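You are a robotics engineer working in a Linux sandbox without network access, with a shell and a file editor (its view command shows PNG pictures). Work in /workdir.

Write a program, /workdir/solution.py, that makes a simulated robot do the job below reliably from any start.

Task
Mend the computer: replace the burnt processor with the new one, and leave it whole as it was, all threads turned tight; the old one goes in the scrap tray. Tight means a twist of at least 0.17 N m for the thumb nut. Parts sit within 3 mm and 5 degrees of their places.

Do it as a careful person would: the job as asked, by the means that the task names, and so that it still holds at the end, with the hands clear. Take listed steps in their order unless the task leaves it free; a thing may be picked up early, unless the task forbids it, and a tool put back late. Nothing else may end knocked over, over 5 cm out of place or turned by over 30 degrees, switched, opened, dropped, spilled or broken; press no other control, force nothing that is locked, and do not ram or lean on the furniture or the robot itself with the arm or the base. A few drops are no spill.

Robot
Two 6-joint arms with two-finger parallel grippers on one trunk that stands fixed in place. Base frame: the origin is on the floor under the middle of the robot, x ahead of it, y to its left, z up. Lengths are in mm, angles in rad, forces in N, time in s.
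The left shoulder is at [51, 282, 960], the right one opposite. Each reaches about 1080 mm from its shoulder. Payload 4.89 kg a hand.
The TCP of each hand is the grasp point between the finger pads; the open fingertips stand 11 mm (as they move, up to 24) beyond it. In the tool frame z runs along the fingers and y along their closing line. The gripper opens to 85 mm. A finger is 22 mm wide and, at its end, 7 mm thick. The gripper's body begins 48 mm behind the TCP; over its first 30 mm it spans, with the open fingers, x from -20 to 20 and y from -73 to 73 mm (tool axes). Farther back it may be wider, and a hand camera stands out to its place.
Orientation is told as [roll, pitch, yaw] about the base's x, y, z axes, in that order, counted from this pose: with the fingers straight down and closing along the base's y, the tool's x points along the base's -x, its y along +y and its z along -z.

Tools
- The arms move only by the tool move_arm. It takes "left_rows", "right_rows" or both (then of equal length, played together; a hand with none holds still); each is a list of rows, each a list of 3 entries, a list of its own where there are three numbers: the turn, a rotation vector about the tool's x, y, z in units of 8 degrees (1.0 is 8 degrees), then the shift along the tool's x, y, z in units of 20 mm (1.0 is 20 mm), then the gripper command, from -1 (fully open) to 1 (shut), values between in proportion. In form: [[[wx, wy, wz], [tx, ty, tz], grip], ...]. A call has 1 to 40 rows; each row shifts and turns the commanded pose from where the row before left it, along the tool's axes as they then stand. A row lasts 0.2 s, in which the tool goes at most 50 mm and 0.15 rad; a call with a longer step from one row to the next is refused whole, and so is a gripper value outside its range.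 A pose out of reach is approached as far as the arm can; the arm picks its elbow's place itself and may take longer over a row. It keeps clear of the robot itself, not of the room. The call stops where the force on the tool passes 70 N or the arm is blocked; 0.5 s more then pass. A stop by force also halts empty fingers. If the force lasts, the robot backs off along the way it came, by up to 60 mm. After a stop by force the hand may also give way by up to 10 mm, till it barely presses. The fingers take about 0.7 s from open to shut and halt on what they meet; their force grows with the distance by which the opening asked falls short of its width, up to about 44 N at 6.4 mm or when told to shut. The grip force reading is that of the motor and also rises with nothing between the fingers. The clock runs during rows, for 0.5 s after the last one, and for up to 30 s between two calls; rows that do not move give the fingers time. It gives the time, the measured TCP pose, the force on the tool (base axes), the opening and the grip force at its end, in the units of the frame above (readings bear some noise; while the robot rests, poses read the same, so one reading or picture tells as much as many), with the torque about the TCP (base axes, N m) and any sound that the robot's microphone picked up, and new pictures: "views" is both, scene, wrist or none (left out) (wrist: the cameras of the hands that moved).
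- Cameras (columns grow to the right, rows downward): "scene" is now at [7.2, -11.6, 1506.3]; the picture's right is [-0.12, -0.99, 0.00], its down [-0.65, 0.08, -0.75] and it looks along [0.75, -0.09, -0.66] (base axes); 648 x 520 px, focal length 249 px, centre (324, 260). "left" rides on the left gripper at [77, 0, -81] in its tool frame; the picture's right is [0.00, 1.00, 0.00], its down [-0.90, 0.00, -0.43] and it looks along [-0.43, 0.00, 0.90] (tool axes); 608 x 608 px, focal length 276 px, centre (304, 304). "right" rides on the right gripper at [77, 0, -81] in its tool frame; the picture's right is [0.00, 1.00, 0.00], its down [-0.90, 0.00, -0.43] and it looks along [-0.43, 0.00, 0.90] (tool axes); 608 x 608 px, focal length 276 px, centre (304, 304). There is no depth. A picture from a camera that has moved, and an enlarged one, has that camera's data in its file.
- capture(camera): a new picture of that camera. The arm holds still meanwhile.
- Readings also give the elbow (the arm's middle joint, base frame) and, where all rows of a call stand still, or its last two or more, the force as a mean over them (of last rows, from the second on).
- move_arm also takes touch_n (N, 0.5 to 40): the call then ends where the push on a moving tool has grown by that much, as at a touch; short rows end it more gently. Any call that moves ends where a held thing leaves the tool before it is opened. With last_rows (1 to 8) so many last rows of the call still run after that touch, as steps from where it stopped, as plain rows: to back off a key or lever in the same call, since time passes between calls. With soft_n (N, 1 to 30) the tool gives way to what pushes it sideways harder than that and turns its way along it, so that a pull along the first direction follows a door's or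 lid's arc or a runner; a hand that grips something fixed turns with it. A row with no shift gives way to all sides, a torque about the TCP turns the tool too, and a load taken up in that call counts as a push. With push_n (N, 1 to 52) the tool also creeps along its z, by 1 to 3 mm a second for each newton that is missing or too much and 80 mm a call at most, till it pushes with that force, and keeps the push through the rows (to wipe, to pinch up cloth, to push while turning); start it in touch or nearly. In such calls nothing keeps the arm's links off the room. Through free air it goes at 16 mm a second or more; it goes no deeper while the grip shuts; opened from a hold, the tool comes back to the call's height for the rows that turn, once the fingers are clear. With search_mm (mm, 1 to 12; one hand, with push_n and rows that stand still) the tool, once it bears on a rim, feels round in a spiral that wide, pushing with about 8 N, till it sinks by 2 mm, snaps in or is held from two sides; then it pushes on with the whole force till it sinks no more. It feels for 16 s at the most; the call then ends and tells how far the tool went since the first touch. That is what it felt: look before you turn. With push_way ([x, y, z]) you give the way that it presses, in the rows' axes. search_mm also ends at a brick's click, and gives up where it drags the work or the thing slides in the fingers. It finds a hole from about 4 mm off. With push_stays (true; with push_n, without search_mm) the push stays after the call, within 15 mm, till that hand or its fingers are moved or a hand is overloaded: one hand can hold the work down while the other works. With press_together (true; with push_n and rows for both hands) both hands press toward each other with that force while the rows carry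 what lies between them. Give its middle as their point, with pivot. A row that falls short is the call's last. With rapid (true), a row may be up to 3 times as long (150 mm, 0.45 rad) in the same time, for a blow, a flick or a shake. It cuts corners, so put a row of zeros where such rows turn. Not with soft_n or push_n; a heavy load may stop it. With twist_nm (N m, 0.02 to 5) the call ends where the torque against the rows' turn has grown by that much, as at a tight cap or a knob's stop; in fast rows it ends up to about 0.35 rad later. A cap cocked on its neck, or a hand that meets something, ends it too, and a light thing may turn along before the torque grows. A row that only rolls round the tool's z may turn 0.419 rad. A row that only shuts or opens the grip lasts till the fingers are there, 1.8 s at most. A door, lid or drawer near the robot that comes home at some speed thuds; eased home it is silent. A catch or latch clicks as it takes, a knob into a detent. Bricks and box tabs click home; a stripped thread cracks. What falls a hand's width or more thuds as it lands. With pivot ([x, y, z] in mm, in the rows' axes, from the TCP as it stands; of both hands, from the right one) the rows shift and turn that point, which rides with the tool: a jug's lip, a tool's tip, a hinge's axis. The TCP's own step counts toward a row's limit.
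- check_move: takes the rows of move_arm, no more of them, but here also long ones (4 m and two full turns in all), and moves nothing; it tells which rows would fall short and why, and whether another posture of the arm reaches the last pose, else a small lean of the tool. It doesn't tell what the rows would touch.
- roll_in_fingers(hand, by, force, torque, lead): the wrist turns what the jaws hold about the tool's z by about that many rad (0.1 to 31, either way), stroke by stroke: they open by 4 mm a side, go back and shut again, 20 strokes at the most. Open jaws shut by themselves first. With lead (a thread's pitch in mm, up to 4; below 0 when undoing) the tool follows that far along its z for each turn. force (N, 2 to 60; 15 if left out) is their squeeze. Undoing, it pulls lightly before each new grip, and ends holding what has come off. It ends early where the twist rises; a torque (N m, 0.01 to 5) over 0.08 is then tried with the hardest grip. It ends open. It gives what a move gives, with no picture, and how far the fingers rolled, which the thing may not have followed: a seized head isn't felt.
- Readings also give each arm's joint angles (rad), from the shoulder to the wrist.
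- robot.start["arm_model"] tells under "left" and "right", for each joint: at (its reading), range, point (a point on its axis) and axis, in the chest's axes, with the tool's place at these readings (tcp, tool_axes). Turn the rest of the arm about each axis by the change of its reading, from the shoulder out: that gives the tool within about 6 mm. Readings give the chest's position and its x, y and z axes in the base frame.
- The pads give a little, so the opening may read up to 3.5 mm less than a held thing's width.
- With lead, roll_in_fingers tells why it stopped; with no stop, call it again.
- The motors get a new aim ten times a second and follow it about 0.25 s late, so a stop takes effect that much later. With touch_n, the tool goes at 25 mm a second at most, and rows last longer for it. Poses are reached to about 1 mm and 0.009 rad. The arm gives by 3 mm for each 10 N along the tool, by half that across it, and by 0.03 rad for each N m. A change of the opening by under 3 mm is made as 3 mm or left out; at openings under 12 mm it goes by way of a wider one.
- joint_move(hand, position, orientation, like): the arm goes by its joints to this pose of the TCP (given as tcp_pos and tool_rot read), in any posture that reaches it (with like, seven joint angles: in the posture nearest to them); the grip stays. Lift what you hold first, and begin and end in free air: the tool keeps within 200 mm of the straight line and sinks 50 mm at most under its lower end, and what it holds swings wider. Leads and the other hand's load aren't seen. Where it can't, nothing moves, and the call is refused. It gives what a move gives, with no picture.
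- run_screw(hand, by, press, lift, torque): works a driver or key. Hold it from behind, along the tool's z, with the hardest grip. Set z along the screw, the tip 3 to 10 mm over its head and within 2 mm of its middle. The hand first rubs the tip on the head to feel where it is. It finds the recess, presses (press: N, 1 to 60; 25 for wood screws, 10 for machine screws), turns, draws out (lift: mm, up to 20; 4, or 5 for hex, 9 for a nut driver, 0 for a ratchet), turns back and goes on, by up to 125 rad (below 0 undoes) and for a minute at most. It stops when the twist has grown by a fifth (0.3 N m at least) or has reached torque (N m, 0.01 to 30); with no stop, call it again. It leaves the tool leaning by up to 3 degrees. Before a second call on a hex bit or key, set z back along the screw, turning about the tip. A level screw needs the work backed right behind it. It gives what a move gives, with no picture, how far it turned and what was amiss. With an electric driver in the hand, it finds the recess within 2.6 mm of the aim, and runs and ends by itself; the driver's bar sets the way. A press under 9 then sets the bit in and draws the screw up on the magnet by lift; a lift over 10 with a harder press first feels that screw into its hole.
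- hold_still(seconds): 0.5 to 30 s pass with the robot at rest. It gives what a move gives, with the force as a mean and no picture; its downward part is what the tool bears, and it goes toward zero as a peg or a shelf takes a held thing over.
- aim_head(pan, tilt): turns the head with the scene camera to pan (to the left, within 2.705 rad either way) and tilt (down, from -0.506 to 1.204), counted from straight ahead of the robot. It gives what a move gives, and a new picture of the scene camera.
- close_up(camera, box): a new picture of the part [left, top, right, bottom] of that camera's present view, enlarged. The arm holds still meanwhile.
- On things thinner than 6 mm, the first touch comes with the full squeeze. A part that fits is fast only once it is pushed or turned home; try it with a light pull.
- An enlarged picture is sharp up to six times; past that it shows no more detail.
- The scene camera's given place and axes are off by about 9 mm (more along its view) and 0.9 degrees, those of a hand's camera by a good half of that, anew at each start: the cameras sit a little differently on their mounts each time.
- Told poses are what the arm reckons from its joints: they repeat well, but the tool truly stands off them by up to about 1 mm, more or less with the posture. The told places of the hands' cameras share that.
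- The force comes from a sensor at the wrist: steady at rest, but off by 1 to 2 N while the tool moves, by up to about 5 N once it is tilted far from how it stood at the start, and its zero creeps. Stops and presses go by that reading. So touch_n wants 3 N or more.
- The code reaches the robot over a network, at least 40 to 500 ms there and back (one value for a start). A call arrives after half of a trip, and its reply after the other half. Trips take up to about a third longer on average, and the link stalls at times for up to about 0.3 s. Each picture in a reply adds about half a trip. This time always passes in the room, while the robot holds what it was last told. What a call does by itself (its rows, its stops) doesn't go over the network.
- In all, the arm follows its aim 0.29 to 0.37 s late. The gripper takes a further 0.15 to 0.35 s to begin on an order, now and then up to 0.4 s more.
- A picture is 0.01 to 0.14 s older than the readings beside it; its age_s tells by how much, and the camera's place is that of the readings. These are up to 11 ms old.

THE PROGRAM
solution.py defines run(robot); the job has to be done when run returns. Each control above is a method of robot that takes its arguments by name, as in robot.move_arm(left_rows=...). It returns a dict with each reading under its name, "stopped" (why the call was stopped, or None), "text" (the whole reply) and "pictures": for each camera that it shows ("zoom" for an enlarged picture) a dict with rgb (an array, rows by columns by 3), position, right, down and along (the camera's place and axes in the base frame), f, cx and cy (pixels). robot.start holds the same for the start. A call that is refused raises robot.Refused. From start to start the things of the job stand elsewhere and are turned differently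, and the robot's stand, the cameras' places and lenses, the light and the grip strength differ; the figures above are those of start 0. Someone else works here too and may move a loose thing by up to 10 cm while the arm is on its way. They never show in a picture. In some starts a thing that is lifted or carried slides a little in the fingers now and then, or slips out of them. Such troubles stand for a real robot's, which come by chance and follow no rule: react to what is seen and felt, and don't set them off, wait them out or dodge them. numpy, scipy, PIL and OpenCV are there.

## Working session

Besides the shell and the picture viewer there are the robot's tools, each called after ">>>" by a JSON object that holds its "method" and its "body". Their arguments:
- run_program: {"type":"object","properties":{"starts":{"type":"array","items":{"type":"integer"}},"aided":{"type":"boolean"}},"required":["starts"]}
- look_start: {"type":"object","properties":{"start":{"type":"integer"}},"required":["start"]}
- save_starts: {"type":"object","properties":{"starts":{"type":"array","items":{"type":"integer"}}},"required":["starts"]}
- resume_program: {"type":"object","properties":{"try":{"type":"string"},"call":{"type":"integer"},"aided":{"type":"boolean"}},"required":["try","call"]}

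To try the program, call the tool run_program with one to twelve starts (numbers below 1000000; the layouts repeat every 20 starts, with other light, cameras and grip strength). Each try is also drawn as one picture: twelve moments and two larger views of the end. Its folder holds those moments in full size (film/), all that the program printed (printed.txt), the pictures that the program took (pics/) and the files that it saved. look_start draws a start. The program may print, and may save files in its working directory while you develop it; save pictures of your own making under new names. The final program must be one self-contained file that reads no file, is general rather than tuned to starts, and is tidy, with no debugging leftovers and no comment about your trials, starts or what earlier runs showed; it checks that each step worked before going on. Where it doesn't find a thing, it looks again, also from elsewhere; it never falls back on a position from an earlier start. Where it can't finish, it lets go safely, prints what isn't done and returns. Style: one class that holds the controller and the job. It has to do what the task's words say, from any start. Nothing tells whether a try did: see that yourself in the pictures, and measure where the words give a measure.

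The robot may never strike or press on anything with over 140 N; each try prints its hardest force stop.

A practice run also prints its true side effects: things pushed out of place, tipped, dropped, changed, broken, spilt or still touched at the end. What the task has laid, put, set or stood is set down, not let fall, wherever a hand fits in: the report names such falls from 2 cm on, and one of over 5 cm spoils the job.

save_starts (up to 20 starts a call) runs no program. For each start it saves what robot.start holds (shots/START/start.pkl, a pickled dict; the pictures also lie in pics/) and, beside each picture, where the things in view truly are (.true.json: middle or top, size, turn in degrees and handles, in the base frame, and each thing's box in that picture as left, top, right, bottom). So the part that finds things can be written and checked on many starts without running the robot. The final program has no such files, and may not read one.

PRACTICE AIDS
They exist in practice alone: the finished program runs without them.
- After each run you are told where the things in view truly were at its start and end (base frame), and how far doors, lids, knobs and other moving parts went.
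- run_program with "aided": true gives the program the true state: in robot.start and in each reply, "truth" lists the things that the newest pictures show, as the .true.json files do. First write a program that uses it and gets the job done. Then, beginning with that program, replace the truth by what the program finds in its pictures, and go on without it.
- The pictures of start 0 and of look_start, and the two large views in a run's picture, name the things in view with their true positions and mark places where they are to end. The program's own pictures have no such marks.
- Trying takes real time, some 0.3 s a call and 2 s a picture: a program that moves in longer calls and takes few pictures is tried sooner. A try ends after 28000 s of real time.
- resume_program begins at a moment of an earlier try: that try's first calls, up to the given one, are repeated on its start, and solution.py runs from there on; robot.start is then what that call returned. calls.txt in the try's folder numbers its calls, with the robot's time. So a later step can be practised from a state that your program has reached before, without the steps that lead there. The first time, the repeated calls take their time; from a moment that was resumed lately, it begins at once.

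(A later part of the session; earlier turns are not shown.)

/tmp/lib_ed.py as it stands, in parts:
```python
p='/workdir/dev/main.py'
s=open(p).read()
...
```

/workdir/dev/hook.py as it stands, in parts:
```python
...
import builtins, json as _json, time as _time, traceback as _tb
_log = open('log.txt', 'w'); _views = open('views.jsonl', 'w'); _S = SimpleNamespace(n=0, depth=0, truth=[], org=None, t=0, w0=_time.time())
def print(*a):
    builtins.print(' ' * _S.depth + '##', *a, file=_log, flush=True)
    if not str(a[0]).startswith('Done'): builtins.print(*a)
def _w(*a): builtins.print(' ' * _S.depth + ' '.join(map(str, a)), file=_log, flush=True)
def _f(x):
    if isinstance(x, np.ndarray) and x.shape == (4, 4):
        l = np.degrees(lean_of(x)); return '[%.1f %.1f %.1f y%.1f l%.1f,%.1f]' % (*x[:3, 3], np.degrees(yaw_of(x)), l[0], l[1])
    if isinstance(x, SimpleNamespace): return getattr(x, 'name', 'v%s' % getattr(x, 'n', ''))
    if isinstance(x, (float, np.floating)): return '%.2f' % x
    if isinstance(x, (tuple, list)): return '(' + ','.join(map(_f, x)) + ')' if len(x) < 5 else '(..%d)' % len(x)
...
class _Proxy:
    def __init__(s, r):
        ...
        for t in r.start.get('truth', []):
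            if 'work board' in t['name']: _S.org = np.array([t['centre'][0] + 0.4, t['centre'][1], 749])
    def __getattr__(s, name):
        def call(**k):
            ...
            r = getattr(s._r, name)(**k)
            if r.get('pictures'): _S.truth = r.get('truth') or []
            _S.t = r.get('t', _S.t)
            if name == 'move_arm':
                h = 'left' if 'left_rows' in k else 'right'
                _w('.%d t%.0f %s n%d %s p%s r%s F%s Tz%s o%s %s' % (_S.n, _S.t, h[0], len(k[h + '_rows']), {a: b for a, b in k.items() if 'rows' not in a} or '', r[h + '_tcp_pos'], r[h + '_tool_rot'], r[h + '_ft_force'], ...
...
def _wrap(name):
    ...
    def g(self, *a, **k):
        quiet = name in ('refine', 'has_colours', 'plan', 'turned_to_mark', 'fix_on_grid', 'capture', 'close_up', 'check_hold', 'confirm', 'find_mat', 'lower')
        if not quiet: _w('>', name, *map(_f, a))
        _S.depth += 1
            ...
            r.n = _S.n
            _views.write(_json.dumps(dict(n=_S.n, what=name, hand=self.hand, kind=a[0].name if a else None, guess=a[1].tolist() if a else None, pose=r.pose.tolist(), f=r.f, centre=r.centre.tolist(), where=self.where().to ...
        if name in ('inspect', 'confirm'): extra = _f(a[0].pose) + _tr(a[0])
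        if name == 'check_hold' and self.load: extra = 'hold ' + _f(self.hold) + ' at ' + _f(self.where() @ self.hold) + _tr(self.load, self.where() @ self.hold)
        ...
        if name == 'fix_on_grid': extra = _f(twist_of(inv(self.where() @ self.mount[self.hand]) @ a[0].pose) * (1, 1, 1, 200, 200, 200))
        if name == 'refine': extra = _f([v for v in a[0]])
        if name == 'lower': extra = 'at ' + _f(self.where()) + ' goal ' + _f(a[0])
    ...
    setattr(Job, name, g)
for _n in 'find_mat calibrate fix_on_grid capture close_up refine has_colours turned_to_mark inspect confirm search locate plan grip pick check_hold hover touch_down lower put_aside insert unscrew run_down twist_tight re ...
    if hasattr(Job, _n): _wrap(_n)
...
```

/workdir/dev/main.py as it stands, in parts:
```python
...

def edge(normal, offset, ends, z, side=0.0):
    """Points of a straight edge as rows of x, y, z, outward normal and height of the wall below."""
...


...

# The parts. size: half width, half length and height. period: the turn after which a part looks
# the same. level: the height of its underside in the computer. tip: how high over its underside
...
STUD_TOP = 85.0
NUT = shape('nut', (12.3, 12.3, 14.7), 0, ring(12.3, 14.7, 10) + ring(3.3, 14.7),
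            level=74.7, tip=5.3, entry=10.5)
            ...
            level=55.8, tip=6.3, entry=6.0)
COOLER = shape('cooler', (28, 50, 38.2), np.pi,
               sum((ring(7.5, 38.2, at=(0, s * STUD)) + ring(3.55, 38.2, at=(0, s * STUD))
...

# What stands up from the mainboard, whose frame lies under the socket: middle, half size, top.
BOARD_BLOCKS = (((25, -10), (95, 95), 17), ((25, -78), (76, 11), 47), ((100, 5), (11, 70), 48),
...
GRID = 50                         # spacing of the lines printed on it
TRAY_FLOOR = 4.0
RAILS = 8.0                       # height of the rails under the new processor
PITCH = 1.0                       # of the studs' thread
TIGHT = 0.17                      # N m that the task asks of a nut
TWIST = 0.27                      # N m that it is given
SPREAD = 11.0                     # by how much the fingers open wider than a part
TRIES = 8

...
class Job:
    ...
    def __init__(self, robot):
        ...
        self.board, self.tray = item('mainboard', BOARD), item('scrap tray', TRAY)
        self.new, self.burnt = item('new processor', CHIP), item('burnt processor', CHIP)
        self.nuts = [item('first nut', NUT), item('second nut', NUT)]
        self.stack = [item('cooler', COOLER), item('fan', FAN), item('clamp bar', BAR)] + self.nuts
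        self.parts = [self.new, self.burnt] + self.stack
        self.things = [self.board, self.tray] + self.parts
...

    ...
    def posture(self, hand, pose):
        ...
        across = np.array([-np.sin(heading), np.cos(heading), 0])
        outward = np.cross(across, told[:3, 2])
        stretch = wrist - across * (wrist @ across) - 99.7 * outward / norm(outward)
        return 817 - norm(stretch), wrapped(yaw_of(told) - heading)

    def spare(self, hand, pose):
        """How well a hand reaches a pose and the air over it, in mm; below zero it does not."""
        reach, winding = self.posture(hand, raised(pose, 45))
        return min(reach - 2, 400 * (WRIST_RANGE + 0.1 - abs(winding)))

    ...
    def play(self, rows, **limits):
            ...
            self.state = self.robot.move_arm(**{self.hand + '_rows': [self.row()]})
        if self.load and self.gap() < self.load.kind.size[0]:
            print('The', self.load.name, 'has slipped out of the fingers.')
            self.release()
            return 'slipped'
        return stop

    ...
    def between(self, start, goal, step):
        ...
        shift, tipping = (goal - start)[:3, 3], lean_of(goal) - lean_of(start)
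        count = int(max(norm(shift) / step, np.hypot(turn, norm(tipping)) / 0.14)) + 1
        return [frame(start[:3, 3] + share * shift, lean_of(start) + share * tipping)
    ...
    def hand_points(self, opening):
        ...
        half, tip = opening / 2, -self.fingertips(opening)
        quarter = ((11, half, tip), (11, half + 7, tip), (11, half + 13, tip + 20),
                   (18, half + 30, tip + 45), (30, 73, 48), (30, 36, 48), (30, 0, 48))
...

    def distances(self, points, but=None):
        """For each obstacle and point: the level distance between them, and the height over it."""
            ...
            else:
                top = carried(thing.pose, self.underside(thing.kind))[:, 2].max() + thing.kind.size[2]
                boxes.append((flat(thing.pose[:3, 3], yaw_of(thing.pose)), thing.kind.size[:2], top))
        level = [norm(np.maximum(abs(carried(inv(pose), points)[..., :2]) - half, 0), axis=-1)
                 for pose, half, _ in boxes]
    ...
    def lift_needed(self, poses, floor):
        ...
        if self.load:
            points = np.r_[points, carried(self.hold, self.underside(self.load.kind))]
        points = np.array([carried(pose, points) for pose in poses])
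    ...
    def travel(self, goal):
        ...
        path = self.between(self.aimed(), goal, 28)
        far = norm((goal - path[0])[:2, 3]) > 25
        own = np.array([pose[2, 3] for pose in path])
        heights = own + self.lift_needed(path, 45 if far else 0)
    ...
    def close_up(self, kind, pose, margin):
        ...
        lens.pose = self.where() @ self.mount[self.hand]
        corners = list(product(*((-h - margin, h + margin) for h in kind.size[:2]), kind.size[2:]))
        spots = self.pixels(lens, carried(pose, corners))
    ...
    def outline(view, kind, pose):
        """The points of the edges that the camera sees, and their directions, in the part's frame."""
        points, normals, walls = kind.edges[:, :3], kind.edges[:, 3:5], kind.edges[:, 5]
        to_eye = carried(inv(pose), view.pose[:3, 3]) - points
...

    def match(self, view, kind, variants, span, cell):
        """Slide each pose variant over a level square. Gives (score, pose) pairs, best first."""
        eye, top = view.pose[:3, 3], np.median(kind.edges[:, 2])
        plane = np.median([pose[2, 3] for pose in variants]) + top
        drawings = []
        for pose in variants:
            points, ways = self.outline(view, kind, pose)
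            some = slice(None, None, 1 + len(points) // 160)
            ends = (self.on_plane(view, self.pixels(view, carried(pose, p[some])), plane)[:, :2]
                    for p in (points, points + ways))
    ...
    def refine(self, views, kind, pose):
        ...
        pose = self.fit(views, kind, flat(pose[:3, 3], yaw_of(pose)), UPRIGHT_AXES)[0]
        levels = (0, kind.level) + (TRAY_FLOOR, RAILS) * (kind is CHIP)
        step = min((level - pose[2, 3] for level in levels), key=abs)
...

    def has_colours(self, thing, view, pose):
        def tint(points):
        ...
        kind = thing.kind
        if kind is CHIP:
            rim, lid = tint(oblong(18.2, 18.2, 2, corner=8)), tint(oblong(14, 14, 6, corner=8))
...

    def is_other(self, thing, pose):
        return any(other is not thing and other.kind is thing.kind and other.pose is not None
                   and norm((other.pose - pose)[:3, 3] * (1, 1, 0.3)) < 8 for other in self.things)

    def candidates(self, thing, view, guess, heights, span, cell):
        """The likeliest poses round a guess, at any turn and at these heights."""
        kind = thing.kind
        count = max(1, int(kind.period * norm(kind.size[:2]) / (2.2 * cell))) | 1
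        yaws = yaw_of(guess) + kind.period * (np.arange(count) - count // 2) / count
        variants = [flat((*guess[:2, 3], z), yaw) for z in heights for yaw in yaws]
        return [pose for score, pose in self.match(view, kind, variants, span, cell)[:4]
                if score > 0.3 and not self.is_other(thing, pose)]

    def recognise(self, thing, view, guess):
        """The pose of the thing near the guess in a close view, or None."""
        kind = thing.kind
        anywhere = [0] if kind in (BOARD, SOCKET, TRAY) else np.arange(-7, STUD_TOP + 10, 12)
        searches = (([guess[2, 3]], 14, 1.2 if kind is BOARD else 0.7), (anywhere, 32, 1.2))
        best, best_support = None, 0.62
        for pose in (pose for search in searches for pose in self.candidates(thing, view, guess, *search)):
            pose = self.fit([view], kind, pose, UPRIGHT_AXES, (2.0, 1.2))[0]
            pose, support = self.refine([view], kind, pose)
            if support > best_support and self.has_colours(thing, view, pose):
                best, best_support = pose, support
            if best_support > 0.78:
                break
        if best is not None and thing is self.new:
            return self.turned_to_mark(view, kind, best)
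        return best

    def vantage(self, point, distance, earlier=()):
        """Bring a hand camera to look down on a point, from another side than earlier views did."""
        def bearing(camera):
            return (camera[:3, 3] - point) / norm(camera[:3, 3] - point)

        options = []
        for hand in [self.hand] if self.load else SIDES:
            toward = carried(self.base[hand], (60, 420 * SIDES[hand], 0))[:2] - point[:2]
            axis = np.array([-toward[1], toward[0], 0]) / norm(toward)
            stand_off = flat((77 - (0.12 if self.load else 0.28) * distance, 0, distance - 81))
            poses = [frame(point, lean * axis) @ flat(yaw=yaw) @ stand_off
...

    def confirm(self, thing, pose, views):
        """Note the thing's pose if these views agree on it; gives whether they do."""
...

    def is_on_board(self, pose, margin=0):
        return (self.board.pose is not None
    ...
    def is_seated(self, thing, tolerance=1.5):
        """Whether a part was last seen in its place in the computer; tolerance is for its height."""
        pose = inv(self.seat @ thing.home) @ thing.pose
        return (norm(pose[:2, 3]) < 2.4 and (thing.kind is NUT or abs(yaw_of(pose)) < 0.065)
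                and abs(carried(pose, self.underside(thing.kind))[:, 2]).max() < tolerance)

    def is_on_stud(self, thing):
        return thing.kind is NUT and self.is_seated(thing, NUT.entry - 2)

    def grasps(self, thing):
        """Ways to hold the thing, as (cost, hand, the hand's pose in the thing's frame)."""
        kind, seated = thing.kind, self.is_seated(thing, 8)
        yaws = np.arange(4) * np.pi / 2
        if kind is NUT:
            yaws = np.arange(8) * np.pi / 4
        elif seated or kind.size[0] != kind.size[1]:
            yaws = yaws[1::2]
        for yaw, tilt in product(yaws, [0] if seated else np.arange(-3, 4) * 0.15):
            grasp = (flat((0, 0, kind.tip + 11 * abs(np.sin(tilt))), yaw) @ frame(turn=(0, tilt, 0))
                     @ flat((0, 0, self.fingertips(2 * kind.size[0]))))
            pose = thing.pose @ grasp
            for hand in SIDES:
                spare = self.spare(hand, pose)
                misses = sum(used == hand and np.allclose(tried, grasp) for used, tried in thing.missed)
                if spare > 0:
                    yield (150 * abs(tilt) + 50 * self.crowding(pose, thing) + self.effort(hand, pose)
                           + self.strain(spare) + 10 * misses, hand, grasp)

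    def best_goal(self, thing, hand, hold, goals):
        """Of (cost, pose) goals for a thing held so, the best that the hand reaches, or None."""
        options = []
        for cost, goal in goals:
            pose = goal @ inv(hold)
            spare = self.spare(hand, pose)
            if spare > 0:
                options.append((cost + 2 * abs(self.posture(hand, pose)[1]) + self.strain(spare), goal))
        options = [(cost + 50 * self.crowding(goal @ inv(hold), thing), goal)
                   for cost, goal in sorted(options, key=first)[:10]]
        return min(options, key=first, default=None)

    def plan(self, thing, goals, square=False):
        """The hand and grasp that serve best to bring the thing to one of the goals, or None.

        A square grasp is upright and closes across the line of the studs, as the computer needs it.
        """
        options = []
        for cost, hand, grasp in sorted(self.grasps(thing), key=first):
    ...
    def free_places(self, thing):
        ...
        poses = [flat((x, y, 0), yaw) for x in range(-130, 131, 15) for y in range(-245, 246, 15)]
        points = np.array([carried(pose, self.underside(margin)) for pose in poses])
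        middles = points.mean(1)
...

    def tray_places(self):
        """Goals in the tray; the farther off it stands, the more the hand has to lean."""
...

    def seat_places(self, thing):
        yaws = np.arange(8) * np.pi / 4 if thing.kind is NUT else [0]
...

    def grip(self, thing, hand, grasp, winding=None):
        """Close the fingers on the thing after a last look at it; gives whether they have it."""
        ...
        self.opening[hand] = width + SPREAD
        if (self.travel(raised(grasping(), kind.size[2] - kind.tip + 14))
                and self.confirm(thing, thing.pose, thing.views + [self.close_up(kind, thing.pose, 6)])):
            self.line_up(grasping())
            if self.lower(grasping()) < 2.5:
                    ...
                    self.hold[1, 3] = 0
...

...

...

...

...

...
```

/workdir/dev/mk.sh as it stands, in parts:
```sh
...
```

```bash
cd /workdir; cat > /tmp/e1.py <<'E'
exec(open('/tmp/lib_ed.py').read())
between('def edge(normal', '# The parts. size', '''def rim(points, normals, z, wall):
    """The edge of a level face at these points and, where it has a wall, the foot of that.

    A row holds a point, the direction of the edge, and the normals of the two faces that meet
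    there, each as long as its face is wide.
    """
    faces = [(z, (0, 0, 10))] + [(z - wall, (0, 0, -10))] * bool(wall)
    return [((x, y, height), (-ny, nx, 0), face, (wall * nx, wall * ny, 0) if wall else face)
            for height, face in faces for (x, y), (nx, ny) in zip(points, normals)]


def edge(normal, offset, ends, z, wall=0.0):
    nx, ny = normal
    along = np.linspace(*ends, max(2, int(min(abs(ends[1] - ends[0]) / 1.5, 40))))
    points = [(nx * offset + abs(ny) * s, ny * offset + abs(nx) * s) for s in along]
    return rim(points, [normal] * len(along), z, wall)


def oblong(half_x, half_y, z, wall=0.0, at=(0, 0), corner=1.5):
    rows = []
    for sign in (-1, 1):
        rows += edge((sign, 0), half_x + sign * at[0],
                     (at[1] - half_y + corner, at[1] + half_y - corner), z, wall)
        rows += edge((0, sign), half_y + sign * at[1],
                     (at[0] - half_x + corner, at[0] + half_x - corner), z, wall)
    return rows


def circle(count):
    angles = np.linspace(0, 2 * np.pi, count, endpoint=False)
    return np.c_[np.cos(angles), np.sin(angles)]


def ring(radius, z, wall=0.0, at=(0, 0)):
    normals = circle(int(10 + 3 * radius))
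    return rim(at + radius * normals, normals, z, wall)


def posts(corners, low, high):
    """The upright edges of a prism whose corners are given counter-clockwise."""
    sides = np.roll(corners, -1, 0) - corners
    normals = np.c_[sides[:, 1], -sides[:, 0], np.zeros(len(sides))]
    return [((*corner, z), (0, 0, 1), normals[k - 1], normals[k])
            for k, corner in enumerate(corners) for z in np.arange(low + 1, high - 0.5, 1.3)]


def beneath(rows):
    """The same edges on a face that looks down."""
    return list(np.array(rows) * ((1, 1, 1), (1, 1, 1), (1, 1, -1), (1, 1, -1)))


def shape(name, size, period, edges, level=0.0, body=np.eye(4), **details):
    return SimpleNamespace(name=name, size=np.array(size, float), period=period, body=body,
                           edges=np.array(edges, float), level=level, **details)


def lying(kind, turn, period, **details):
    """The shape of a part that has fallen over by this turn; body is the part's pose in it."""
    half = abs(frame(turn=turn)[:3, :3]) @ (kind.size * (1, 1, 0.5))
    body = frame((0, 0, half[2]), turn) @ flat((0, 0, -kind.size[2] / 2))
    edges = kind.edges @ body[:3, :3].T
    edges[:, 0] += body[:3, 3]
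    return shape(kind.name, half * (1, 1, 2), period, edges, body=body, entry=0, **details)


def item(name, *kinds):
    return SimpleNamespace(name=name, kinds=kinds, kind=kinds[0], pose=None, home=None,
                           fallen=False, views=[], missed=[])


def sighting(kind, pose, support=0.0):
    return SimpleNamespace(kind=kind, pose=pose, support=support)


def likeliest(sightings):
    return sorted(sightings, key=lambda seen: -seen.support)


''')
between('NUT = shape(', 'COOLER = shape(', '''SQUARE = np.array([(1, 1), (-1, 1), (-1, -1), (1, -1)])
NUT = shape('nut', (12.3, 12.3, 14.7), 0,
            ring(12.3, 14.7, 10) + ring(3.3, 14.7) + beneath(ring(6.5, 0) + ring(3.3, 0))
            + posts(12.3 * circle(80), 4.7, 14.7) + posts(6.5 * circle(40), 0, 4.7),
            level=74.7, tip=5.3, entry=10.5)
BAR = shape('bar', (8, 52, 6), np.pi,
            oblong(7.95, 51.85, 6, 5) + ring(3.7, 6, at=(0, STUD)) + ring(3.7, 6, at=(0, -STUD))
            + beneath(ring(3.7, 1, at=(0, STUD)) + ring(3.7, 1, at=(0, -STUD)))
            + posts(SQUARE * (7.95, 51.85), 1, 6),
            level=68.7, tip=0.3, entry=16.5)
FAN = shape('fan', (25, 25, 12), np.pi / 2,
            oblong(24.95, 24.95, 12, 12) + ring(23.65, 12) + ring(9, 11.6) + beneath(ring(23.65, 0))
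            + sum((ring(2.1, 12, at=at) + beneath(ring(2.1, 0, at=at)) for at in 20.5 * SQUARE), [])
            + posts(24.95 * SQUARE, 0, 12),
            level=55.8, tip=6.3, entry=6.0)
''')
rep('''# What stands up from the mainboard''', '''# How parts may lie after a fall. righting: the turn that brings them back toward upright.
# inset: where along their y the fingertips grip them for it, if the hand has to lean far over.
SIDEWAYS, OVER, QUARTER = (-np.pi / 2, 0, 0), (np.pi, 0, 0), (np.pi / 2, 0, 0)
NUTS = (NUT, lying(NUT, SIDEWAYS, 2 * np.pi, tip=1.0, righting=QUARTER, inset=-0.5),
        lying(NUT, OVER, 0, tip=1.0, righting=QUARTER, inset=-5.5))
FANS = (FAN, lying(FAN, SIDEWAYS, 2 * np.pi, tip=14.0, righting=QUARTER, inset=1.0),
        lying(FAN, OVER, np.pi / 2, tip=1.0, righting=QUARTER, inset=-8.0))
CHIPS = (CHIP, lying(CHIP, OVER, np.pi / 2, tip=-0.5, righting=(1.85, 0, 0), inset=2.0))
BARS = (BAR, lying(BAR, (0, np.pi / 2, 0), 2 * np.pi, tip=10.5, righting=(0, -0.65, 0), inset=None))
STEEP = 1.0                       # rad that the hand leans to turn a part over

# What stands up from the mainboard''')
rep('''TRAY_FLOOR = 4.0
''','''TRAY_FLOOR = 4.0
CIRCUIT_BOARD = 16.0              # height of its top
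''')
rep('TRIES = 8','TRIES = 12')
rep('''        self.new, self.burnt = item('new processor', CHIP), item('burnt processor', CHIP)
        self.nuts = [item('first nut', NUT), item('second nut', NUT)]
        self.stack = [item('cooler', COOLER), item('fan', FAN), item('clamp bar', BAR)] + self.nuts
''','''        self.new, self.burnt = item('new processor', *CHIPS), item('burnt processor', *CHIPS)
        self.nuts = [item('first nut', *NUTS), item('second nut', *NUTS)]
        self.stack = [item('cooler', COOLER), item('fan', *FANS), item('clamp bar', *BARS)] + self.nuts
''')
# moving
between("        outward = np.cross(across, told[:3, 2])", "    def spare", '''        outward = np.cross(across, told[:3, 2])
        outward /= norm(outward)
        stretch = wrist - across * (wrist @ across) - 99.7 * outward
        headroom = carried(pose, (0, 0, 242))[2] - 99.7 * outward[2] - 150
        return min(817 - norm(stretch), headroom), np.arctan2(-outward @ told[:3, 1], outward @ told[:3, 0])

''')
rep('''            print('The', self.load.name, 'has slipped out of the fingers.')
''','''            print('The', self.load.name, 'has slipped out of the fingers.')
            self.load.fallen = True
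''')
rep("if self.load and self.gap() < self.load.kind.size[0]:","if self.load and self.gap() < 1.2 * self.load.kind.size[0] - 1:")
rep("np.hypot(turn, norm(tipping)) / 0.14)) + 1","(abs(turn) + norm(tipping)) / 0.14)) + 1")
between("        quarter = ((11, half, tip)", "    def distances", '''        quarter = ((11, half, tip), (11, half + 7, tip), (0, half + 4, tip), (11, half + 13, tip + 20),
                   (18, half + 30, tip + 45), (30, 73, 48), (30, 36, 48), (30, 0, 48), (45, 40, 110),
                   (60, 40, 180), (60, 40, 260))
        return np.array([(sx * x, sy * y, z) for x, y, z in quarter for sx, sy in SQUARE]
                        + [(x, y, 58) for x in (-60, -97) for y in (-20, 20)])

    @staticmethod
    def hull(kind, heights=(0, 1)):
        """Points on the underside and the top of the box round a part."""
        across = (np.linspace(-half, half, 2 + int(half / 12)) for half in kind.size[:2])
        return np.array(list(product(*across, kind.size[2] * np.array(heights))))

''')
rep('''                top = carried(thing.pose, self.underside(thing.kind))[:, 2].max() + thing.kind.size[2]
                boxes.append((flat(thing.pose[:3, 3], yaw_of(thing.pose)), thing.kind.size[:2], top))
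''','''                footing = flat((*thing.pose[:2, 3], 0), yaw_of(thing.pose))
                extent = abs(carried(inv(footing) @ thing.pose, self.hull(thing.kind))).max(0)
                boxes.append((footing, extent[:2], extent[2]))
''')
rep("carried(self.hold, self.underside(self.load.kind))]","carried(self.hold, self.hull(self.load.kind))]")
rep("        far = norm((goal - path[0])[:2, 3]) > 25\n","        far = norm((goal - path[0])[:2, 3]) > 25 or norm(lean_of(goal) - lean_of(path[0])) > 0.5\n")
rep("carried(pose, self.underside(thing.kind))[:, 2]).max() < tolerance)","carried(pose, self.hull(thing.kind, [0]))[:, 2]).max() < tolerance)")
rep("carried(pose, self.underside(margin))","carried(pose, self.hull(margin, [0]))")
# seeing
rep("for h in kind.size[:2]), kind.size[2:]))","for h in kind.size[:2]), (0, kind.size[2])))")
between("        points, normals, walls = kind.edges[:, :3]", "    def match", '''        to_eye = carried(inv(pose), view.pose[:3, 3]) - kind.edges[:, 0]
        along, one, other = np.einsum('nij,nj->in', kind.edges[:, 1:], to_eye) / norm(to_eye, axis=1)
        seen = ((one * other < 0) | (np.minimum(one, other) > 1.1)) & (abs(along) < 0.75)
        return kind.edges[seen, 0], kind.edges[seen, 1]

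''')
rep('''        eye, top = view.pose[:3, 3], np.median(kind.edges[:, 2])
        plane = np.median([pose[2, 3] for pose in variants]) + top
        drawings = []
        for pose in variants:
            points, ways = self.outline(view, kind, pose)
            some = slice(None, None, 1 + len(points) // 160)
''','''        eye, top = view.pose[:3, 3], np.median(kind.edges[kind.edges[:, 2, 2] > -1, 0, 2])
        plane = np.median([pose[2, 3] for pose in variants]) + top
        drawings = []
        for pose in variants:
            points, ways = self.outline(view, kind, pose)
            some = slice(None, None, 1 + len(points) // 160)
''')
rep("levels = (0, kind.level) + (TRAY_FLOOR, RAILS) * (kind is CHIP)","levels = (0, CIRCUIT_BOARD, kind.level) + (TRAY_FLOOR, RAILS) * (kind.name == 'chip')")
between("    def has_colours", "        if kind is CHIP:", '''    def has_colours(self, thing, view, kind, pose):
        def tint(rows):
            return self.tint(view, pose, np.array(rows)[:, 0])

''')
between("    def is_other", "    def vantage", '''    def is_other(self, thing, pose):
        """Whether the thing's twin is known to be at this pose."""
        return any(other is not thing and other.kinds == thing.kinds and other.pose is not None
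                   and norm((other.pose - pose)[:3, 3] * (1, 1, 0.3)) < 8 for other in self.things)

    def candidates(self, thing, view, kind, guess, heights, span, cell, leans=(0,)):
        """The likeliest poses round a guess, at any turn and at these heights and leans."""
        count = max(1, int(kind.period * norm(kind.size[:2]) / (2.2 * cell))) | 1
        yaws = yaw_of(guess) + kind.period * (np.arange(count) - count // 2) / count
        tips = [frame(turn=(*(lean * way), 0)) for lean in leans for way in circle(8 if lean else 1)]
        turned = [flat(yaw=yaw) @ tip for yaw in yaws for tip in tips]
        variants = [flat((*guess[:2, 3], z)) @ pose for z in heights for pose in turned]
        return [pose for score, pose in self.match(view, kind, variants, span, cell)[:4]
                if score > 0.3 and not self.is_other(thing, pose)]

    def best_fit(self, thing, view, kind, poses):
        """The best sighting, in a list, that the view bears out from one of these poses."""
        best = []
        for pose in poses:
            if norm(lean_of(pose)) > 0.1:
                pose = self.fit([view], kind, pose, ALL_AXES, (4.0, 2.0))[0]
            pose = self.fit([view], kind, pose, UPRIGHT_AXES, (2.0, 1.2))[0]
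            pose, support = self.refine([view], kind, pose)
            if support > 0.62 and self.has_colours(thing, view, kind, pose) and not self.is_other(thing, pose):
                best = likeliest(best + [sighting(kind, pose, support)])[:1]
                if support > 0.78:
                    break
        return best

    def recognise(self, thing, view, guess):
        """The ways in which the thing may lie near the guess in a close view, the likeliest first."""
        anywhere = np.arange(-7, STUD_TOP + 10, 12) if thing in self.parts else [0]
        stages = [[(guess.kind, guess.pose, [guess.pose[2, 3]], 14, 1.2 if thing is self.board else 0.7)],
                  [(thing.kind, guess.pose, anywhere, 32, 1.2)]]
        if thing.fallen:
            stages = [stages[0] + [(kind, guess.pose, anywhere, 40, 1.2) for kind in thing.kinds],
                      [(kind, guess.pose, anywhere[1::2], 40, 1.5, (0.3, 0.6)) for kind in thing.kinds]]
        found = []
        for searches in stages:
            for kind, *search in searches:
                found += self.best_fit(thing, view, kind, self.candidates(thing, view, kind, *search))
            if any(seen.support > 0.78 for seen in found):
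                break
        for seen in found:
            if thing is self.new and seen.kind is CHIP:
                seen.pose = self.turned_to_mark(view, CHIP, seen.pose)
        return likeliest(seen for seen in found if seen.pose is not None)

''')
between("    def confirm", "    def is_on_board", '''    def confirm(self, thing, sightings, views):
        """Note how the thing lies if these views agree on one of the sightings; gives whether they do."""
        best = likeliest(sighting(seen.kind, *self.refine(views, seen.kind, seen.pose))
                         for seen in sightings)[0]
        if best.support > 0.5:
            thing.kind, thing.pose, thing.views = best.kind, best.pose, views[-2:]
        return best.support > 0.5

    def is_still_there(self, thing):
        return self.confirm(thing, [thing], thing.views + [self.close_up(thing.kind, thing.pose, 6)])

    def inspect(self, thing, guess, looks=1):
        """Look closely at where the thing should be, till views from two sides agree on its pose."""
        taken, last, found = [], None, []
        while len(taken) < (5 if last else looks):
            middle = (25, -10, 16) if thing is self.board else (0, 0, guess.kind.size[2])
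            if not self.vantage(carried(guess.pose, middle), 260 if thing is self.board else 180, taken):
                break
            taken.append(self.close_up(guess.kind, guess.pose, 10 if last else 45 if thing.fallen else 26))
            latest = self.recognise(thing, taken[-1], guess)
            if latest and last and self.confirm(thing, latest + found * thing.fallen, [last, taken[-1]]):
                return True
            if latest:
                guess, last, found = latest[0], taken[-1], latest
        return False

    def sightings(self, thing, view, yaw, leans):
        """Where and how in a wide picture the thing may lie."""
        middle = self.on_plane(view, view.centre[None] - (0, 0.35 * view.f), 0)[0]
        for kind, offset in product(thing.kinds if thing.fallen else [thing.kind],
                                    product((-100, 0, 100), repeat=2)):
            guess = flat(middle + (*offset, 0), yaw)
            low = thing not in self.parts or not self.is_on_board(guess, 60)
            heights = (0,) if low else (0, 22, 45, 70)
            for pose in self.candidates(thing, view, kind, guess, heights, 54, 1.5, leans)[:2]:
                free = ALL_AXES if any(leans) else LEVEL_AXES if low else UPRIGHT_AXES
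                pose, support = self.fit([view], kind, pose, free, (2.5, 1.5))
                if (-20 < pose[2, 3] < 100 and self.has_colours(thing, view, kind, pose)
                        and not self.is_other(thing, pose)):
                    yield sighting(kind, pose, support)

    def search(self, thing, views, yaw=0.0, leans=(0,)):
        """Look over wide pictures for the thing, and closely at what may be it, the likeliest first."""
        found, tried = [], []
        for count, view in enumerate(views):
            found += self.sightings(thing, view, yaw, leans)
            for seen in likeliest(found):
                if (seen.support > max(0.85 - 0.04 * count, 0.5)
                        and all(norm((seen.pose - other)[:2, 3]) > 8 for other in tried)):
                    tried.append(seen.pose)
                    if self.inspect(thing, seen):
                        return True
        return False

    def locate(self, thing):
        """Find the thing where it was last, or else anywhere on and round the mat."""
        last = np.eye(4) if thing.pose is None else thing.pose
        if self.search(thing, self.overviews) if thing.pose is None else self.inspect(thing, thing, 2):
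            return
        print('Looking for the %s.' % thing.name)
        stations = [last[:2, 3]] + sorted(product((-150, 0, 150), range(-300, 301, 150)),
                                          key=lambda station: norm(station - last[:2, 3]))
        for distance, leans in ((290, (0,)), (220, (0,)), (220, (0.5,)))[:3 if thing in self.parts else 2]:
            views = (self.capture() for station in stations if self.vantage(np.r_[station, 0.0], distance))
            if self.search(thing, views, yaw_of(last), leans):
                return
            thing.fallen = thing in self.parts
        raise RuntimeError('the %s is nowhere to be seen' % thing.name)

''')
save()
E
python3 /tmp/e1.py
```

```text
(no output)
```

```bash
cd /workdir; cat > /tmp/e2.py <<'E'
exec(open('/tmp/lib_ed.py').read())
rep('''        pose = inv(self.seat @ thing.home) @ thing.pose
        return (norm(pose[:2, 3]) < 2.4 and (thing.kind is NUT or abs(yaw_of(pose)) < 0.065)
''','''        pose = inv(self.seat @ thing.home) @ thing.pose
        return (thing.kind is thing.kinds[0] and norm(pose[:2, 3]) < 2.4
                and (thing.kind is NUT or abs(yaw_of(pose)) < 0.065)
''')
between("    def is_on_stud", "    def best_goal", '''    def is_on_stud(self, thing):
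        x, y, z = carried(inv(self.seat), thing.pose[:3, 3])
        return thing.kind is NUT and np.hypot(x, abs(y) - STUD) < 2.4 and NUT.level - 3 < z < STUD_TOP - 1.8

    def grasp(self, kind, yaw, tilt, inset=0.0):
        """The hand's pose in a part's frame; tilt is its turn about the closing line."""
        return (flat((0, inset, kind.tip + 11 * abs(np.sin(tilt))), yaw) @ frame(turn=(0, tilt, 0))
                @ flat((0, 0, self.fingertips(2 * kind.size[0]))))

    def grasps(self, thing):
        """The grasps to carry a thing by, as it lies."""
        kind, seated = thing.kind, self.is_seated(thing, 8)
        yaws = np.arange(4) * np.pi / 2
        if not kind.period:
            yaws = np.arange(12) * np.pi / 6
        elif seated or kind.size[0] != kind.size[1]:
            yaws = yaws[1::2]
        grasps = [self.grasp(kind, *angles) for angles in product(yaws, [0] if seated else np.arange(-3, 4) * 0.15)]
        return [grasp for grasp in grasps if norm(lean_of(thing.pose @ grasp)) < 0.7]

    def rated(self, thing, pose, grasps):
        """Those grasps on a thing at this pose that a hand reaches, as (cost, hand, grasp), the best first."""
        options = []
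        for grasp, hand in product(grasps, SIDES):
            holding = pose @ grasp
            spare = self.spare(hand, holding)
            if spare > 0:
                misses = sum((abs(holding[:3, 1] @ tried[:3, 1]) > 0.95) + (used == hand) * (holding[:3, 0] @ tried[:3, 0] > 0.99)
                             for used, tried in thing.missed)
                options.append((75 * (norm(lean_of(grasp)) + norm(lean_of(holding))) + self.effort(hand, holding)
                                + 50 * self.crowding(holding, thing) + self.strain(spare) + 15 * misses, hand, grasp))
        return sorted(options, key=first)

    def turning_grasps(self, kind):
        return [self.grasp(kind, side * np.pi / 2, 0) for side in (-1, 1)] if kind.inset is None else [
            self.grasp(kind, np.pi / 2, STEEP, kind.inset)]

    def turning_cost(self, thing, pose):
        """How awkward it is to take hold of a fallen thing at this pose so as to turn it over."""
        return min([300] + [cost - 150 * norm(lean_of(grasp))
                            for cost, _, grasp in self.rated(thing, pose, self.turning_grasps(thing.kind))])

''')
between("    def plan(", "    def tray_places", '''    def plan(self, thing, goals, grasps):
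        """The hand and grasp that serve best to bring the thing to one of the goals, or None."""
        options = []
        for cost, hand, grasp in self.rated(thing, thing.pose, grasps)[:24]:
            goal = self.best_goal(thing, hand, inv(grasp), goals)
            if goal is not None:
                options.append((cost + goal[0], hand, grasp))
        return min(options, key=first)[1:] if options else None

    def plan_fitting(self, part):
        """Plan to put a part in its place, by a grasp that is upright and closes across the line of the studs."""
        yaws = np.arange(8) * np.pi / 4 if part.kind is NUT else [0]
        return self.plan(part, [(0, self.place_of(part) @ flat(yaw=yaw)) for yaw in yaws],
                         [grasp for grasp in self.grasps(part) if grasp[2, 2] > 0.999
                          and (part.kind is NUT or abs((part.home @ grasp)[0, 1]) > 0.9)])

    def free_spots(self, thing):
        """Places on the mat with room round them, near the computer and in reach of both arms, with their costs."""
        kind, yaw = thing.kind, yaw_of(self.seat)
        margin = SimpleNamespace(size=kind.size + (14, 14 if kind.size[1] < 22 else 6, 0))
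        if kind is not thing.kinds[0]:
            margin.size[:2] = margin.size[:2].max()
        poses = [flat((x, y, 0), yaw) for x in range(-130, 131, 15) for y in range(-245, 246, 15)]
        points = np.array([carried(pose, self.hull(margin, [0])) for pose in poses])
        middles = points.mean(1)
        level, over = self.distances(points, thing)
        rooms = np.min([(level - 0.35 * np.maximum(-over, kind.size[2])).min((0, 2)),
                        (MAT - abs(points[..., :2])).min((1, 2)) + 12,
                        norm(points - self.stands[0][:3, 3], axis=2).min(1) - 60], axis=0)
        costs = (0.12 * norm(middles - self.seat[:3, 3], axis=1) + 0.004 * kind.size[2] * middles[:, 0]
                 - 5 * np.minimum(rooms, 6 if kind is thing.kinds[0] else 25))
        spots = []
        for side in (-1, 1):
            for k in [k for k in np.argsort(costs) if rooms[k] > -5 and middles[k, 1] * side > 0][:16:2]:
                shared = min(self.spare(hand, raised(poses[k], 30)) for hand in SIDES) > 10
                spots.append((costs[k] - 5 * shared, poses[k]))
        return spots

    def free_places(self, thing):
        """Goals on the mat; for a thing that has fallen over, such as suit turning it up again."""
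        kind, spots = thing.kind, self.free_spots(thing)
        if kind is not thing.kinds[0]:
            return [(cost + self.turning_cost(thing, pose @ flat(yaw=turn)), pose @ flat(yaw=turn))
                    for cost, pose in spots for turn in np.arange(8) * np.pi / 4]
        turns = (0, np.pi) + (np.pi / 2, -np.pi / 2) * int(kind.size[0] == kind.size[1])
        return [(cost + 20 * abs(turn), pose @ flat(yaw=turn)) for cost, pose in spots for turn in turns]

    def righting_places(self, thing):
        """Goals on the mat at which a fallen thing is turned toward upright."""
        turned = frame(turn=thing.kind.righting)
        corners = carried(turned, self.hull(thing.kind))
        turned[:3, 3] = -np.r_[corners.mean(0)[:2], corners[:, 2].min()]
        return [(cost, pose @ flat(yaw=turn) @ turned)
                for cost, pose in self.free_spots(thing) for turn in np.arange(8) * np.pi / 4]

''')
between("    def seat_places", "    def grip", "")
rep('''        if (self.travel(raised(grasping(), kind.size[2] - kind.tip + 14))
                and self.confirm(thing, thing.pose, thing.views + [self.close_up(kind, thing.pose, 6)])):
''','''        if self.travel(raised(grasping(), kind.size[2] - kind.tip + 14)) and self.is_still_there(thing):
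''')
rep('''                    self.hold[1, 3] = 0
                    return True
                self.fingers(width + SPREAD)
        thing.missed.append((hand, grasp))
''','''                    self.hold[1, 3], thing.missed = 0, []
                    return True
                self.fingers(width + SPREAD)
            thing.missed.append((hand, grasping()))
''')
rep("stuck = self.line(raised(self.aimed(), height), 4, touch_n=18)","stuck = self.line(raised(self.aimed(), height), 4, touch_n=PULL)")
rep("self.line(raised(self.aimed(), kind.entry + 10 - left), 4, touch_n=18)","self.line(raised(self.aimed(), kind.entry + 10 - left), 4, touch_n=2 * PULL)")
rep("SPREAD = 11.0 ","PULL = 8.0                        # N that lift any part, but not the computer\nSPREAD = 11.0 ")
rep('''        pose, support = self.fit([view], kind, before, UPRIGHT_AXES)
        for _, start in [(support, pose)] + self.match(view, kind, slid, 12, 0.6)[:3]:
            other, rival = self.fit([view], kind, start, ALL_AXES)
            if rival > support + 0.07:
''','''        pose, support = self.fit([view], kind, before, UPRIGHT_AXES)
        for _, start in [(support, pose)] + self.match(view, kind, slid, 12, 0.6)[:3]:
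            other, rival = self.fit([view], kind, start, ALL_AXES)
            if rival > support + 0.07:
''')
between("    def put_aside", "        for slack in", '''    def put_aside(self, places=None):
        """Set the load down on a free place of the mat; gives False if it was lost on the way."""
        thing, places = self.load, places or self.free_places
        goals = places(thing)
''')
rep("            goals = goals or self.free_places(thing)","            goals = goals or places(thing)")
rep('''            if down:
                self.release()
                return True
''','''            if down:
                self.release()
                thing.fallen = thing.kind is not thing.kinds[0]
                return True
''')
rep('''                goal = self.wound(self.hand, goal @ inv(self.hold), WRIST_RANGE) @ self.hold
''','''                goal = goal @ flat(yaw=WRIST_RANGE - self.posture(self.hand, goal @ inv(self.hold))[1])
''')
rep('''        plan = self.plan(part, self.free_places(part))
        if plan is None:
            raise RuntimeError('the %s is out of reach' % part.name)
        return self.pick(part, *plan) and self.put_aside()
''','''        plan = self.plan(part, self.free_places(part), self.grasps(part))
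        if plan is None:
            raise RuntimeError('the %s is out of reach' % part.name)
        return self.pick(part, *plan) and self.put_aside()

    def turn_up(self, part):
        """Turn a fallen part a step toward upright, or first lay it where the hand has room for that."""
        kind = part.kind
        alike = np.arange(0, 2 * np.pi - 0.1, kind.period or np.pi / 12)
        part.pose = min((part.pose @ flat(yaw=yaw) for yaw in alike), key=lambda pose: self.turning_cost(part, pose))
        plan = (self.is_parked(part) and self.turning_cost(part, part.pose) < 45
                and self.plan(part, self.righting_places(part), self.turning_grasps(kind)))
        if not plan:
            self.shift_aside(part)
        elif self.pick(part, *plan) and self.put_aside(self.righting_places):
            body = part.pose @ kind.body
            part.kind = max(part.kinds, key=lambda other: (body @ inv(other.body))[2, 2])
            part.pose = body @ inv(part.kind.body)

    def is_parked(self, part):
        """Whether a part lies flat on the mat, clear of the computer and the tray."""
        return (abs(carried(part.pose, self.hull(part.kind, [0]))[:, 2]).max() < 2.5
                and not self.is_on_board(part.pose, part.kind.size[:2].min())
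                and norm((part.pose - self.tray.pose)[:2, 3]) > TRAY.size[1])
''')
rep("            if not self.is_on_board(part.pose, part.kind.size[1]) or self.shift_aside(part):","            if self.is_parked(part) or self.shift_aside(part):")
rep("self.plan(chip, self.tray_places())","self.plan(chip, self.tray_places(), self.grasps(chip))")
rep('''            if (choice and self.hover(choice[1], TRAY.size[2] + 12)
                    and self.confirm(tray, tray.pose, tray.views + [self.close_up(TRAY, tray.pose, 6)])
''','''            if (choice and self.hover(choice[1], TRAY.size[2] + 12) and self.is_still_there(tray)
''')
rep("self.inspect(socket, self.seat)","self.inspect(socket, sighting(SOCKET, self.seat), 2)")
rep('''            plan = self.plan(part, self.seat_places(part), square=True)
            if plan and self.is_on_stud(part) and not resumed:
''','''            plan = part.kind is part.kinds[0] and self.plan_fitting(part)
            if part.kind is not part.kinds[0]:
                self.turn_up(part)
            elif plan and part.kind is NUT and self.is_seated(part, NUT.entry - 2) and not resumed:
''')
rep("plan = self.plan(nut, self.seat_places(nut), square=True)","plan = self.plan_fitting(nut)")
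save()
E
python3 /tmp/e2.py; grep -n 'underside\|seat_places\|is_on_stud' dev/main.py
```

```text
4:top, lengths are in mm. A part's frame lies in the middle of its underside. A hand's frame is
140:# the same. level: the height of its underside in the computer. tip: how high over its underside
377:        """Points on the underside of the fingers, the gripper's body and the camera."""
387:        """Points on the underside and the top of the box round a part."""
921:    def is_on_stud(self, thing):
1067:        threaded = self.is_on_stud(thing)
```

```bash
cd /workdir; python3 - <<'E'
s=open('dev/hook.py').read()
s=s.replace("""    if isinstance(x, SimpleNamespace): return getattr(x, 'name', 'v%s' % getattr(x, 'n', ''))
""","""    if isinstance(x, SimpleNamespace) and hasattr(x, 'support'): return '<%s %s %.2f>' % (_kn(x.kind), _f(x.pose), x.support)
    if isinstance(x, SimpleNamespace) and hasattr(x, 'edges'): return _kn(x)
    if isinstance(x, SimpleNamespace): return getattr(x, 'name', 'v%s' % getattr(x, 'n', ''))
    if callable(x): return x.__name__
""")
s=s.replace("def _f(x):","""def _kn(k): return k.name + ('' if k.body[2, 2] > 0.5 else '_over' if k.body[2, 2] < -0.5 else '_side')
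def _dump(j):
    L = lambda a: None if a is None else np.asarray(a).tolist()
    _states.write(_json.dumps(dict(n=_S.n, done=_S.done, org=L(_S.org), hand=j.hand, opening=j.opening, seat=L(j.seat), stands=L(j.stands), **{k: {h: L(v) for h, v in getattr(j, k).items()} for k in ('aim', 'base', 'mount')},
        lens={h: (v.f, L(v.centre)) for h, v in j.lens.items()}, things=[([k is t.kind for k in t.kinds].index(True), L(t.pose), L(t.home), t.fallen) for t in j.things])) + '\\n'); _states.flush()
def _restore(robot, st):
    A = lambda a: None if a is None else np.array(a)
    pic = lambda h: dict(rgb=np.zeros((608, 608, 3)), f=st['lens'][h][0], cx=st['lens'][h][1][0], cy=st['lens'][h][1][1], position=[0, 0, 0], right=[1, 0, 0], down=[0, 1, 0], along=[0, 0, 1])
    robot.start = dict(robot.hold_still(seconds=0.5), pictures={h: pic(h) for h in SIDES})
    j = Job(robot); _S.org = A(st['org']); _S.done = st['done']
    j.hand, j.opening, j.seat, j.stands = st['hand'], st['opening'], A(st['seat']), list(A(st['stands']))
    for k in ('base', 'mount') + ('aim',) * ('aim' in st): setattr(j, k, {h: A(v) for h, v in st[k].items()})
    for t, (k, p, h, f) in zip(j.things, st['things']): t.kind, t.pose, t.home, t.fallen = t.kinds[k], A(p), A(h), f
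    return j
def _f(x):""")
s=s.replace("_S = SimpleNamespace(n=0,","_states = open('states.jsonl', 'w'); _S = SimpleNamespace(done=0, n=0,")
s=s.replace("    if not str(a[0]).startswith('Done'): builtins.print(*a)","    if not str(a[0]).startswith('Done'): builtins.print(*a)\n    else: _S.done += 1")
s=s.replace("        if not quiet: _w('>', name, *map(_f, a))","        if name == 'locate' and self.load is None and self.tray.pose is not None: _dump(self)\n        if not quiet: _w('>', name, *map(_f, a))")
s=s.replace("quiet = name in ('refine',","quiet = name in ('recognise', 'refine',")
s=s.replace("kind=a[0].name if a else None","kind=_kn(a[0]) if a else None")
s=s.replace("extra = _f(a[0].pose) + _tr(a[0])","extra = _kn(a[0].kind) + _f(a[0].pose) + _tr(a[0])")
s=s.replace("extra = _f([v for v in a[0]])","extra = _f([v for v in a[0]]) + _kn(a[1])")
s=s.replace("read_socket follow_board into_tray","read_socket follow_board into_tray turn_up recognise")
s=s.replace("""            if 'work board' in t['name']: _S.org = np.array([t['centre'][0] + 0.4, t['centre'][1], 749])""","""            if 'work board' in t['name']: _S.org = np.array([t['centre'][0] + 0.4, t['centre'][1], 749])""")
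s=s.replace("""            if r.get('pictures'): _S.truth = r.get('truth') or []
""","""            if r.get('pictures'): _S.truth = r.get('truth') or []
            for t in _S.truth:
                if 'work board' in t['name'] and _S.org is None: _S.org = np.array([t['centre'][0] + 0.4, t['centre'][1], 749])
""")
i=s.index("def run(robot):")
s=s[:i]+'''_STATE, _script = None, None
def run(robot):
    try:
        if _STATE: _S.n = _STATE['n']
        j = _restore(_Proxy(robot), _STATE) if _STATE else Job(_Proxy(robot))
        if _script: _script(j)
        else:
            if _STATE:
                steps = j.steps()[_STATE['done']:]; j.steps = lambda: steps
            j.run()
    except Exception:
        _w(_tb.format_exc()); builtins.print(_tb.format_exc()[-600:])
    _w('END t', _S.t, 'wall', _time.time() - _S.w0)
'''
open('dev/hook.py','w').write(s)
exec(open('/tmp/lib_ed.py').read())
between("    def run(self):\n","        try:\n            while steps",'''    def steps(self):
        return ([('find the computer, the new processor and the tray', self.survey, ())]
                + [('take off the ' + part.name, self.take_off, (part,)) for part in self.stack[::-1]]
                + [('scrap the burnt processor', self.scrap, ()),
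                   ('read the mark of the socket', self.read_socket, ()),
                   ('fit the new processor', self.fit_in, (self.new,))]
                + [('put back the ' + part.name, self.fit_in, (part,)) for part in self.stack]
                + [('tighten the ' + nut.name, self.tighten, (nut,)) for nut in self.nuts]
                + [('see that the burnt processor is still in the tray', self.scrap, ())])

    def run(self):
        steps = self.steps()
''')
save()
E
cat > dev/mk.py <<'E'
"""mk.py [script.py|-] [run call]"""
import sys,json,py_compile
s=open('/workdir/dev/main.py').read()+open('/workdir/dev/hook.py').read()
if len(sys.argv)>1 and sys.argv[1]!='-': s+='\n'+open(sys.argv[1]).read()
if len(sys.argv)>3:
    sts=[json.loads(l) for l in open(f'/workdir/runs/{sys.argv[2]}/states.jsonl')]
    st=[x for x in sts if x['n']<=int(sys.argv[3])][-1]; print('resume at call',st['n'],'done',st['done'])
    s+='\n_STATE = '+repr(st)+'\n'
open('/workdir/solution.py','w').write(s); py_compile.compile('/workdir/solution.py',cfile='/tmp/x.pyc',doraise=True); print('built')
E
cat > dev/oldstate.py <<'E'
"""Rebuild a state from an old run's log: oldstate.py run call done"""
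exec(open('/workdir/dev/rl.py').read())
import re
from scipy.spatial.transform import Rotation as R
run,call,done=sys.argv[1],int(sys.argv[2]),int(sys.argv[3])
L=open(f'/workdir/runs/{run}/log.txt').read().split('\n')
told={};opening={};n=0;base={};mount={};lens={};V={r['n']:r for r in recs(run)}
names=['mainboard','scrap tray','new processor','burnt processor','cooler','fan','clamp bar','first nut','second nut']
poses={};cur=None;held=None;hand='right';seat=None;stand=None
def P(t):
    x,y,z,yaw=map(float,re.match(r'\[(\S+) (\S+) (\S+) y(\S+)',t).groups()); return M.flat((x,y,z),np.radians(yaw))
for l in L:
    m=re.match(r' *\.(\d+) t\d+ (\w) .*p(\[.*?\]) r(\[.*?\]) F.* o(\S+)',l)
    if m:
        if int(m.group(1))>call: break
        hand={'l':'left','r':'right'}[m.group(2)]; told[hand]=M.frame(eval(m.group(3)),R.from_euler('xyz',eval(m.group(4))).as_rotvec()); opening[hand]=float(m.group(5))
    m=re.search(r'(capture|close_up) v(\d+)',l)
    if m:
        r=V[int(m.group(2))]; h=r['hand']
        if m.group(1)=='capture': lens[h]=(r['f'],r['centre'])
        base[h]=np.array(r['where'])@inv(told[h]); mount[h]=inv(np.array(r['where']))@np.array(r['pose'])
        if h not in lens or m.group(1)=='capture': last=h
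    m=re.search(r'> (locate|pick) (.*)',l)
    if m: cur=[x for x in names if m.group(2).startswith(x)][0]
    if '> read_socket' in l: cur='socket'
    m=re.search(r'< confirm True (\[.*)',l)
    if m: poses[cur]=P(m.group(1)); 
    if m and cur=='new processor' and stand is None: stand=poses[cur]
    m=re.search(r'> touch_down (\[.*)',l)
    if m: poses[cur]=P(m.group(1))
seat=poses.get('socket',poses['mainboard'])
homes=[None,None]+[M.flat((0,y,k.level)) for y,k in zip((0,0,0,0,0,42,-42),(M.CHIP,M.CHIP,M.COOLER,M.FAN,M.BAR,M.NUT,M.NUT))]
T=lambda a:None if a is None else a.tolist()
org=[t['centre'] for r in V.values() for t in r['truth'] if 'work board' in t['name']][0]
st=dict(n=call,done=done,org=[org[0]+.4,org[1],749],hand=hand,opening=opening,seat=T(seat),stands=[T(stand)],base={h:T(v) for h,v in base.items()},mount={h:T(v) for h,v in mount.items()},lens=lens,
 things=[(0,T(poses[nm] if nm in poses else seat@h),T(h),False) for nm,h in zip(names,homes)])
for nm,t in zip(names,st['things']): print(nm,tw(np.array(t[1])))
for h in base: print(h,tw(base[h]),mount[h][:3,3])
open(f'/workdir/runs/{run}/states.jsonl','a').write(json.dumps(st)+'\n')
E
python3 dev/oldstate.py 014_start0 269 8; sed -n 268,272p runs/014_start0/calls.txt | cut -c1-150
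```

```text
268 508.0 s move_arm
269 508.1 s close_up
270 510.6 s move_arm
271 510.6 s close_up
272 516.3 s move_armTraceback (most recent call last):
  File "/workdir/dev/oldstate.py", line 16, in <module>
    hand={'l':'left','r':'right'}[m.group(2)]; told[hand]=M.frame(eval(m.group(3)),R.from_euler('xyz',eval(m.group(4))).as_rotvec()); opening[hand]=float(m.group(5))
                                                                                                                                                    ~~~~~^^^^^^^^^^^^
ValueError: could not convert string to float: 'n'
```

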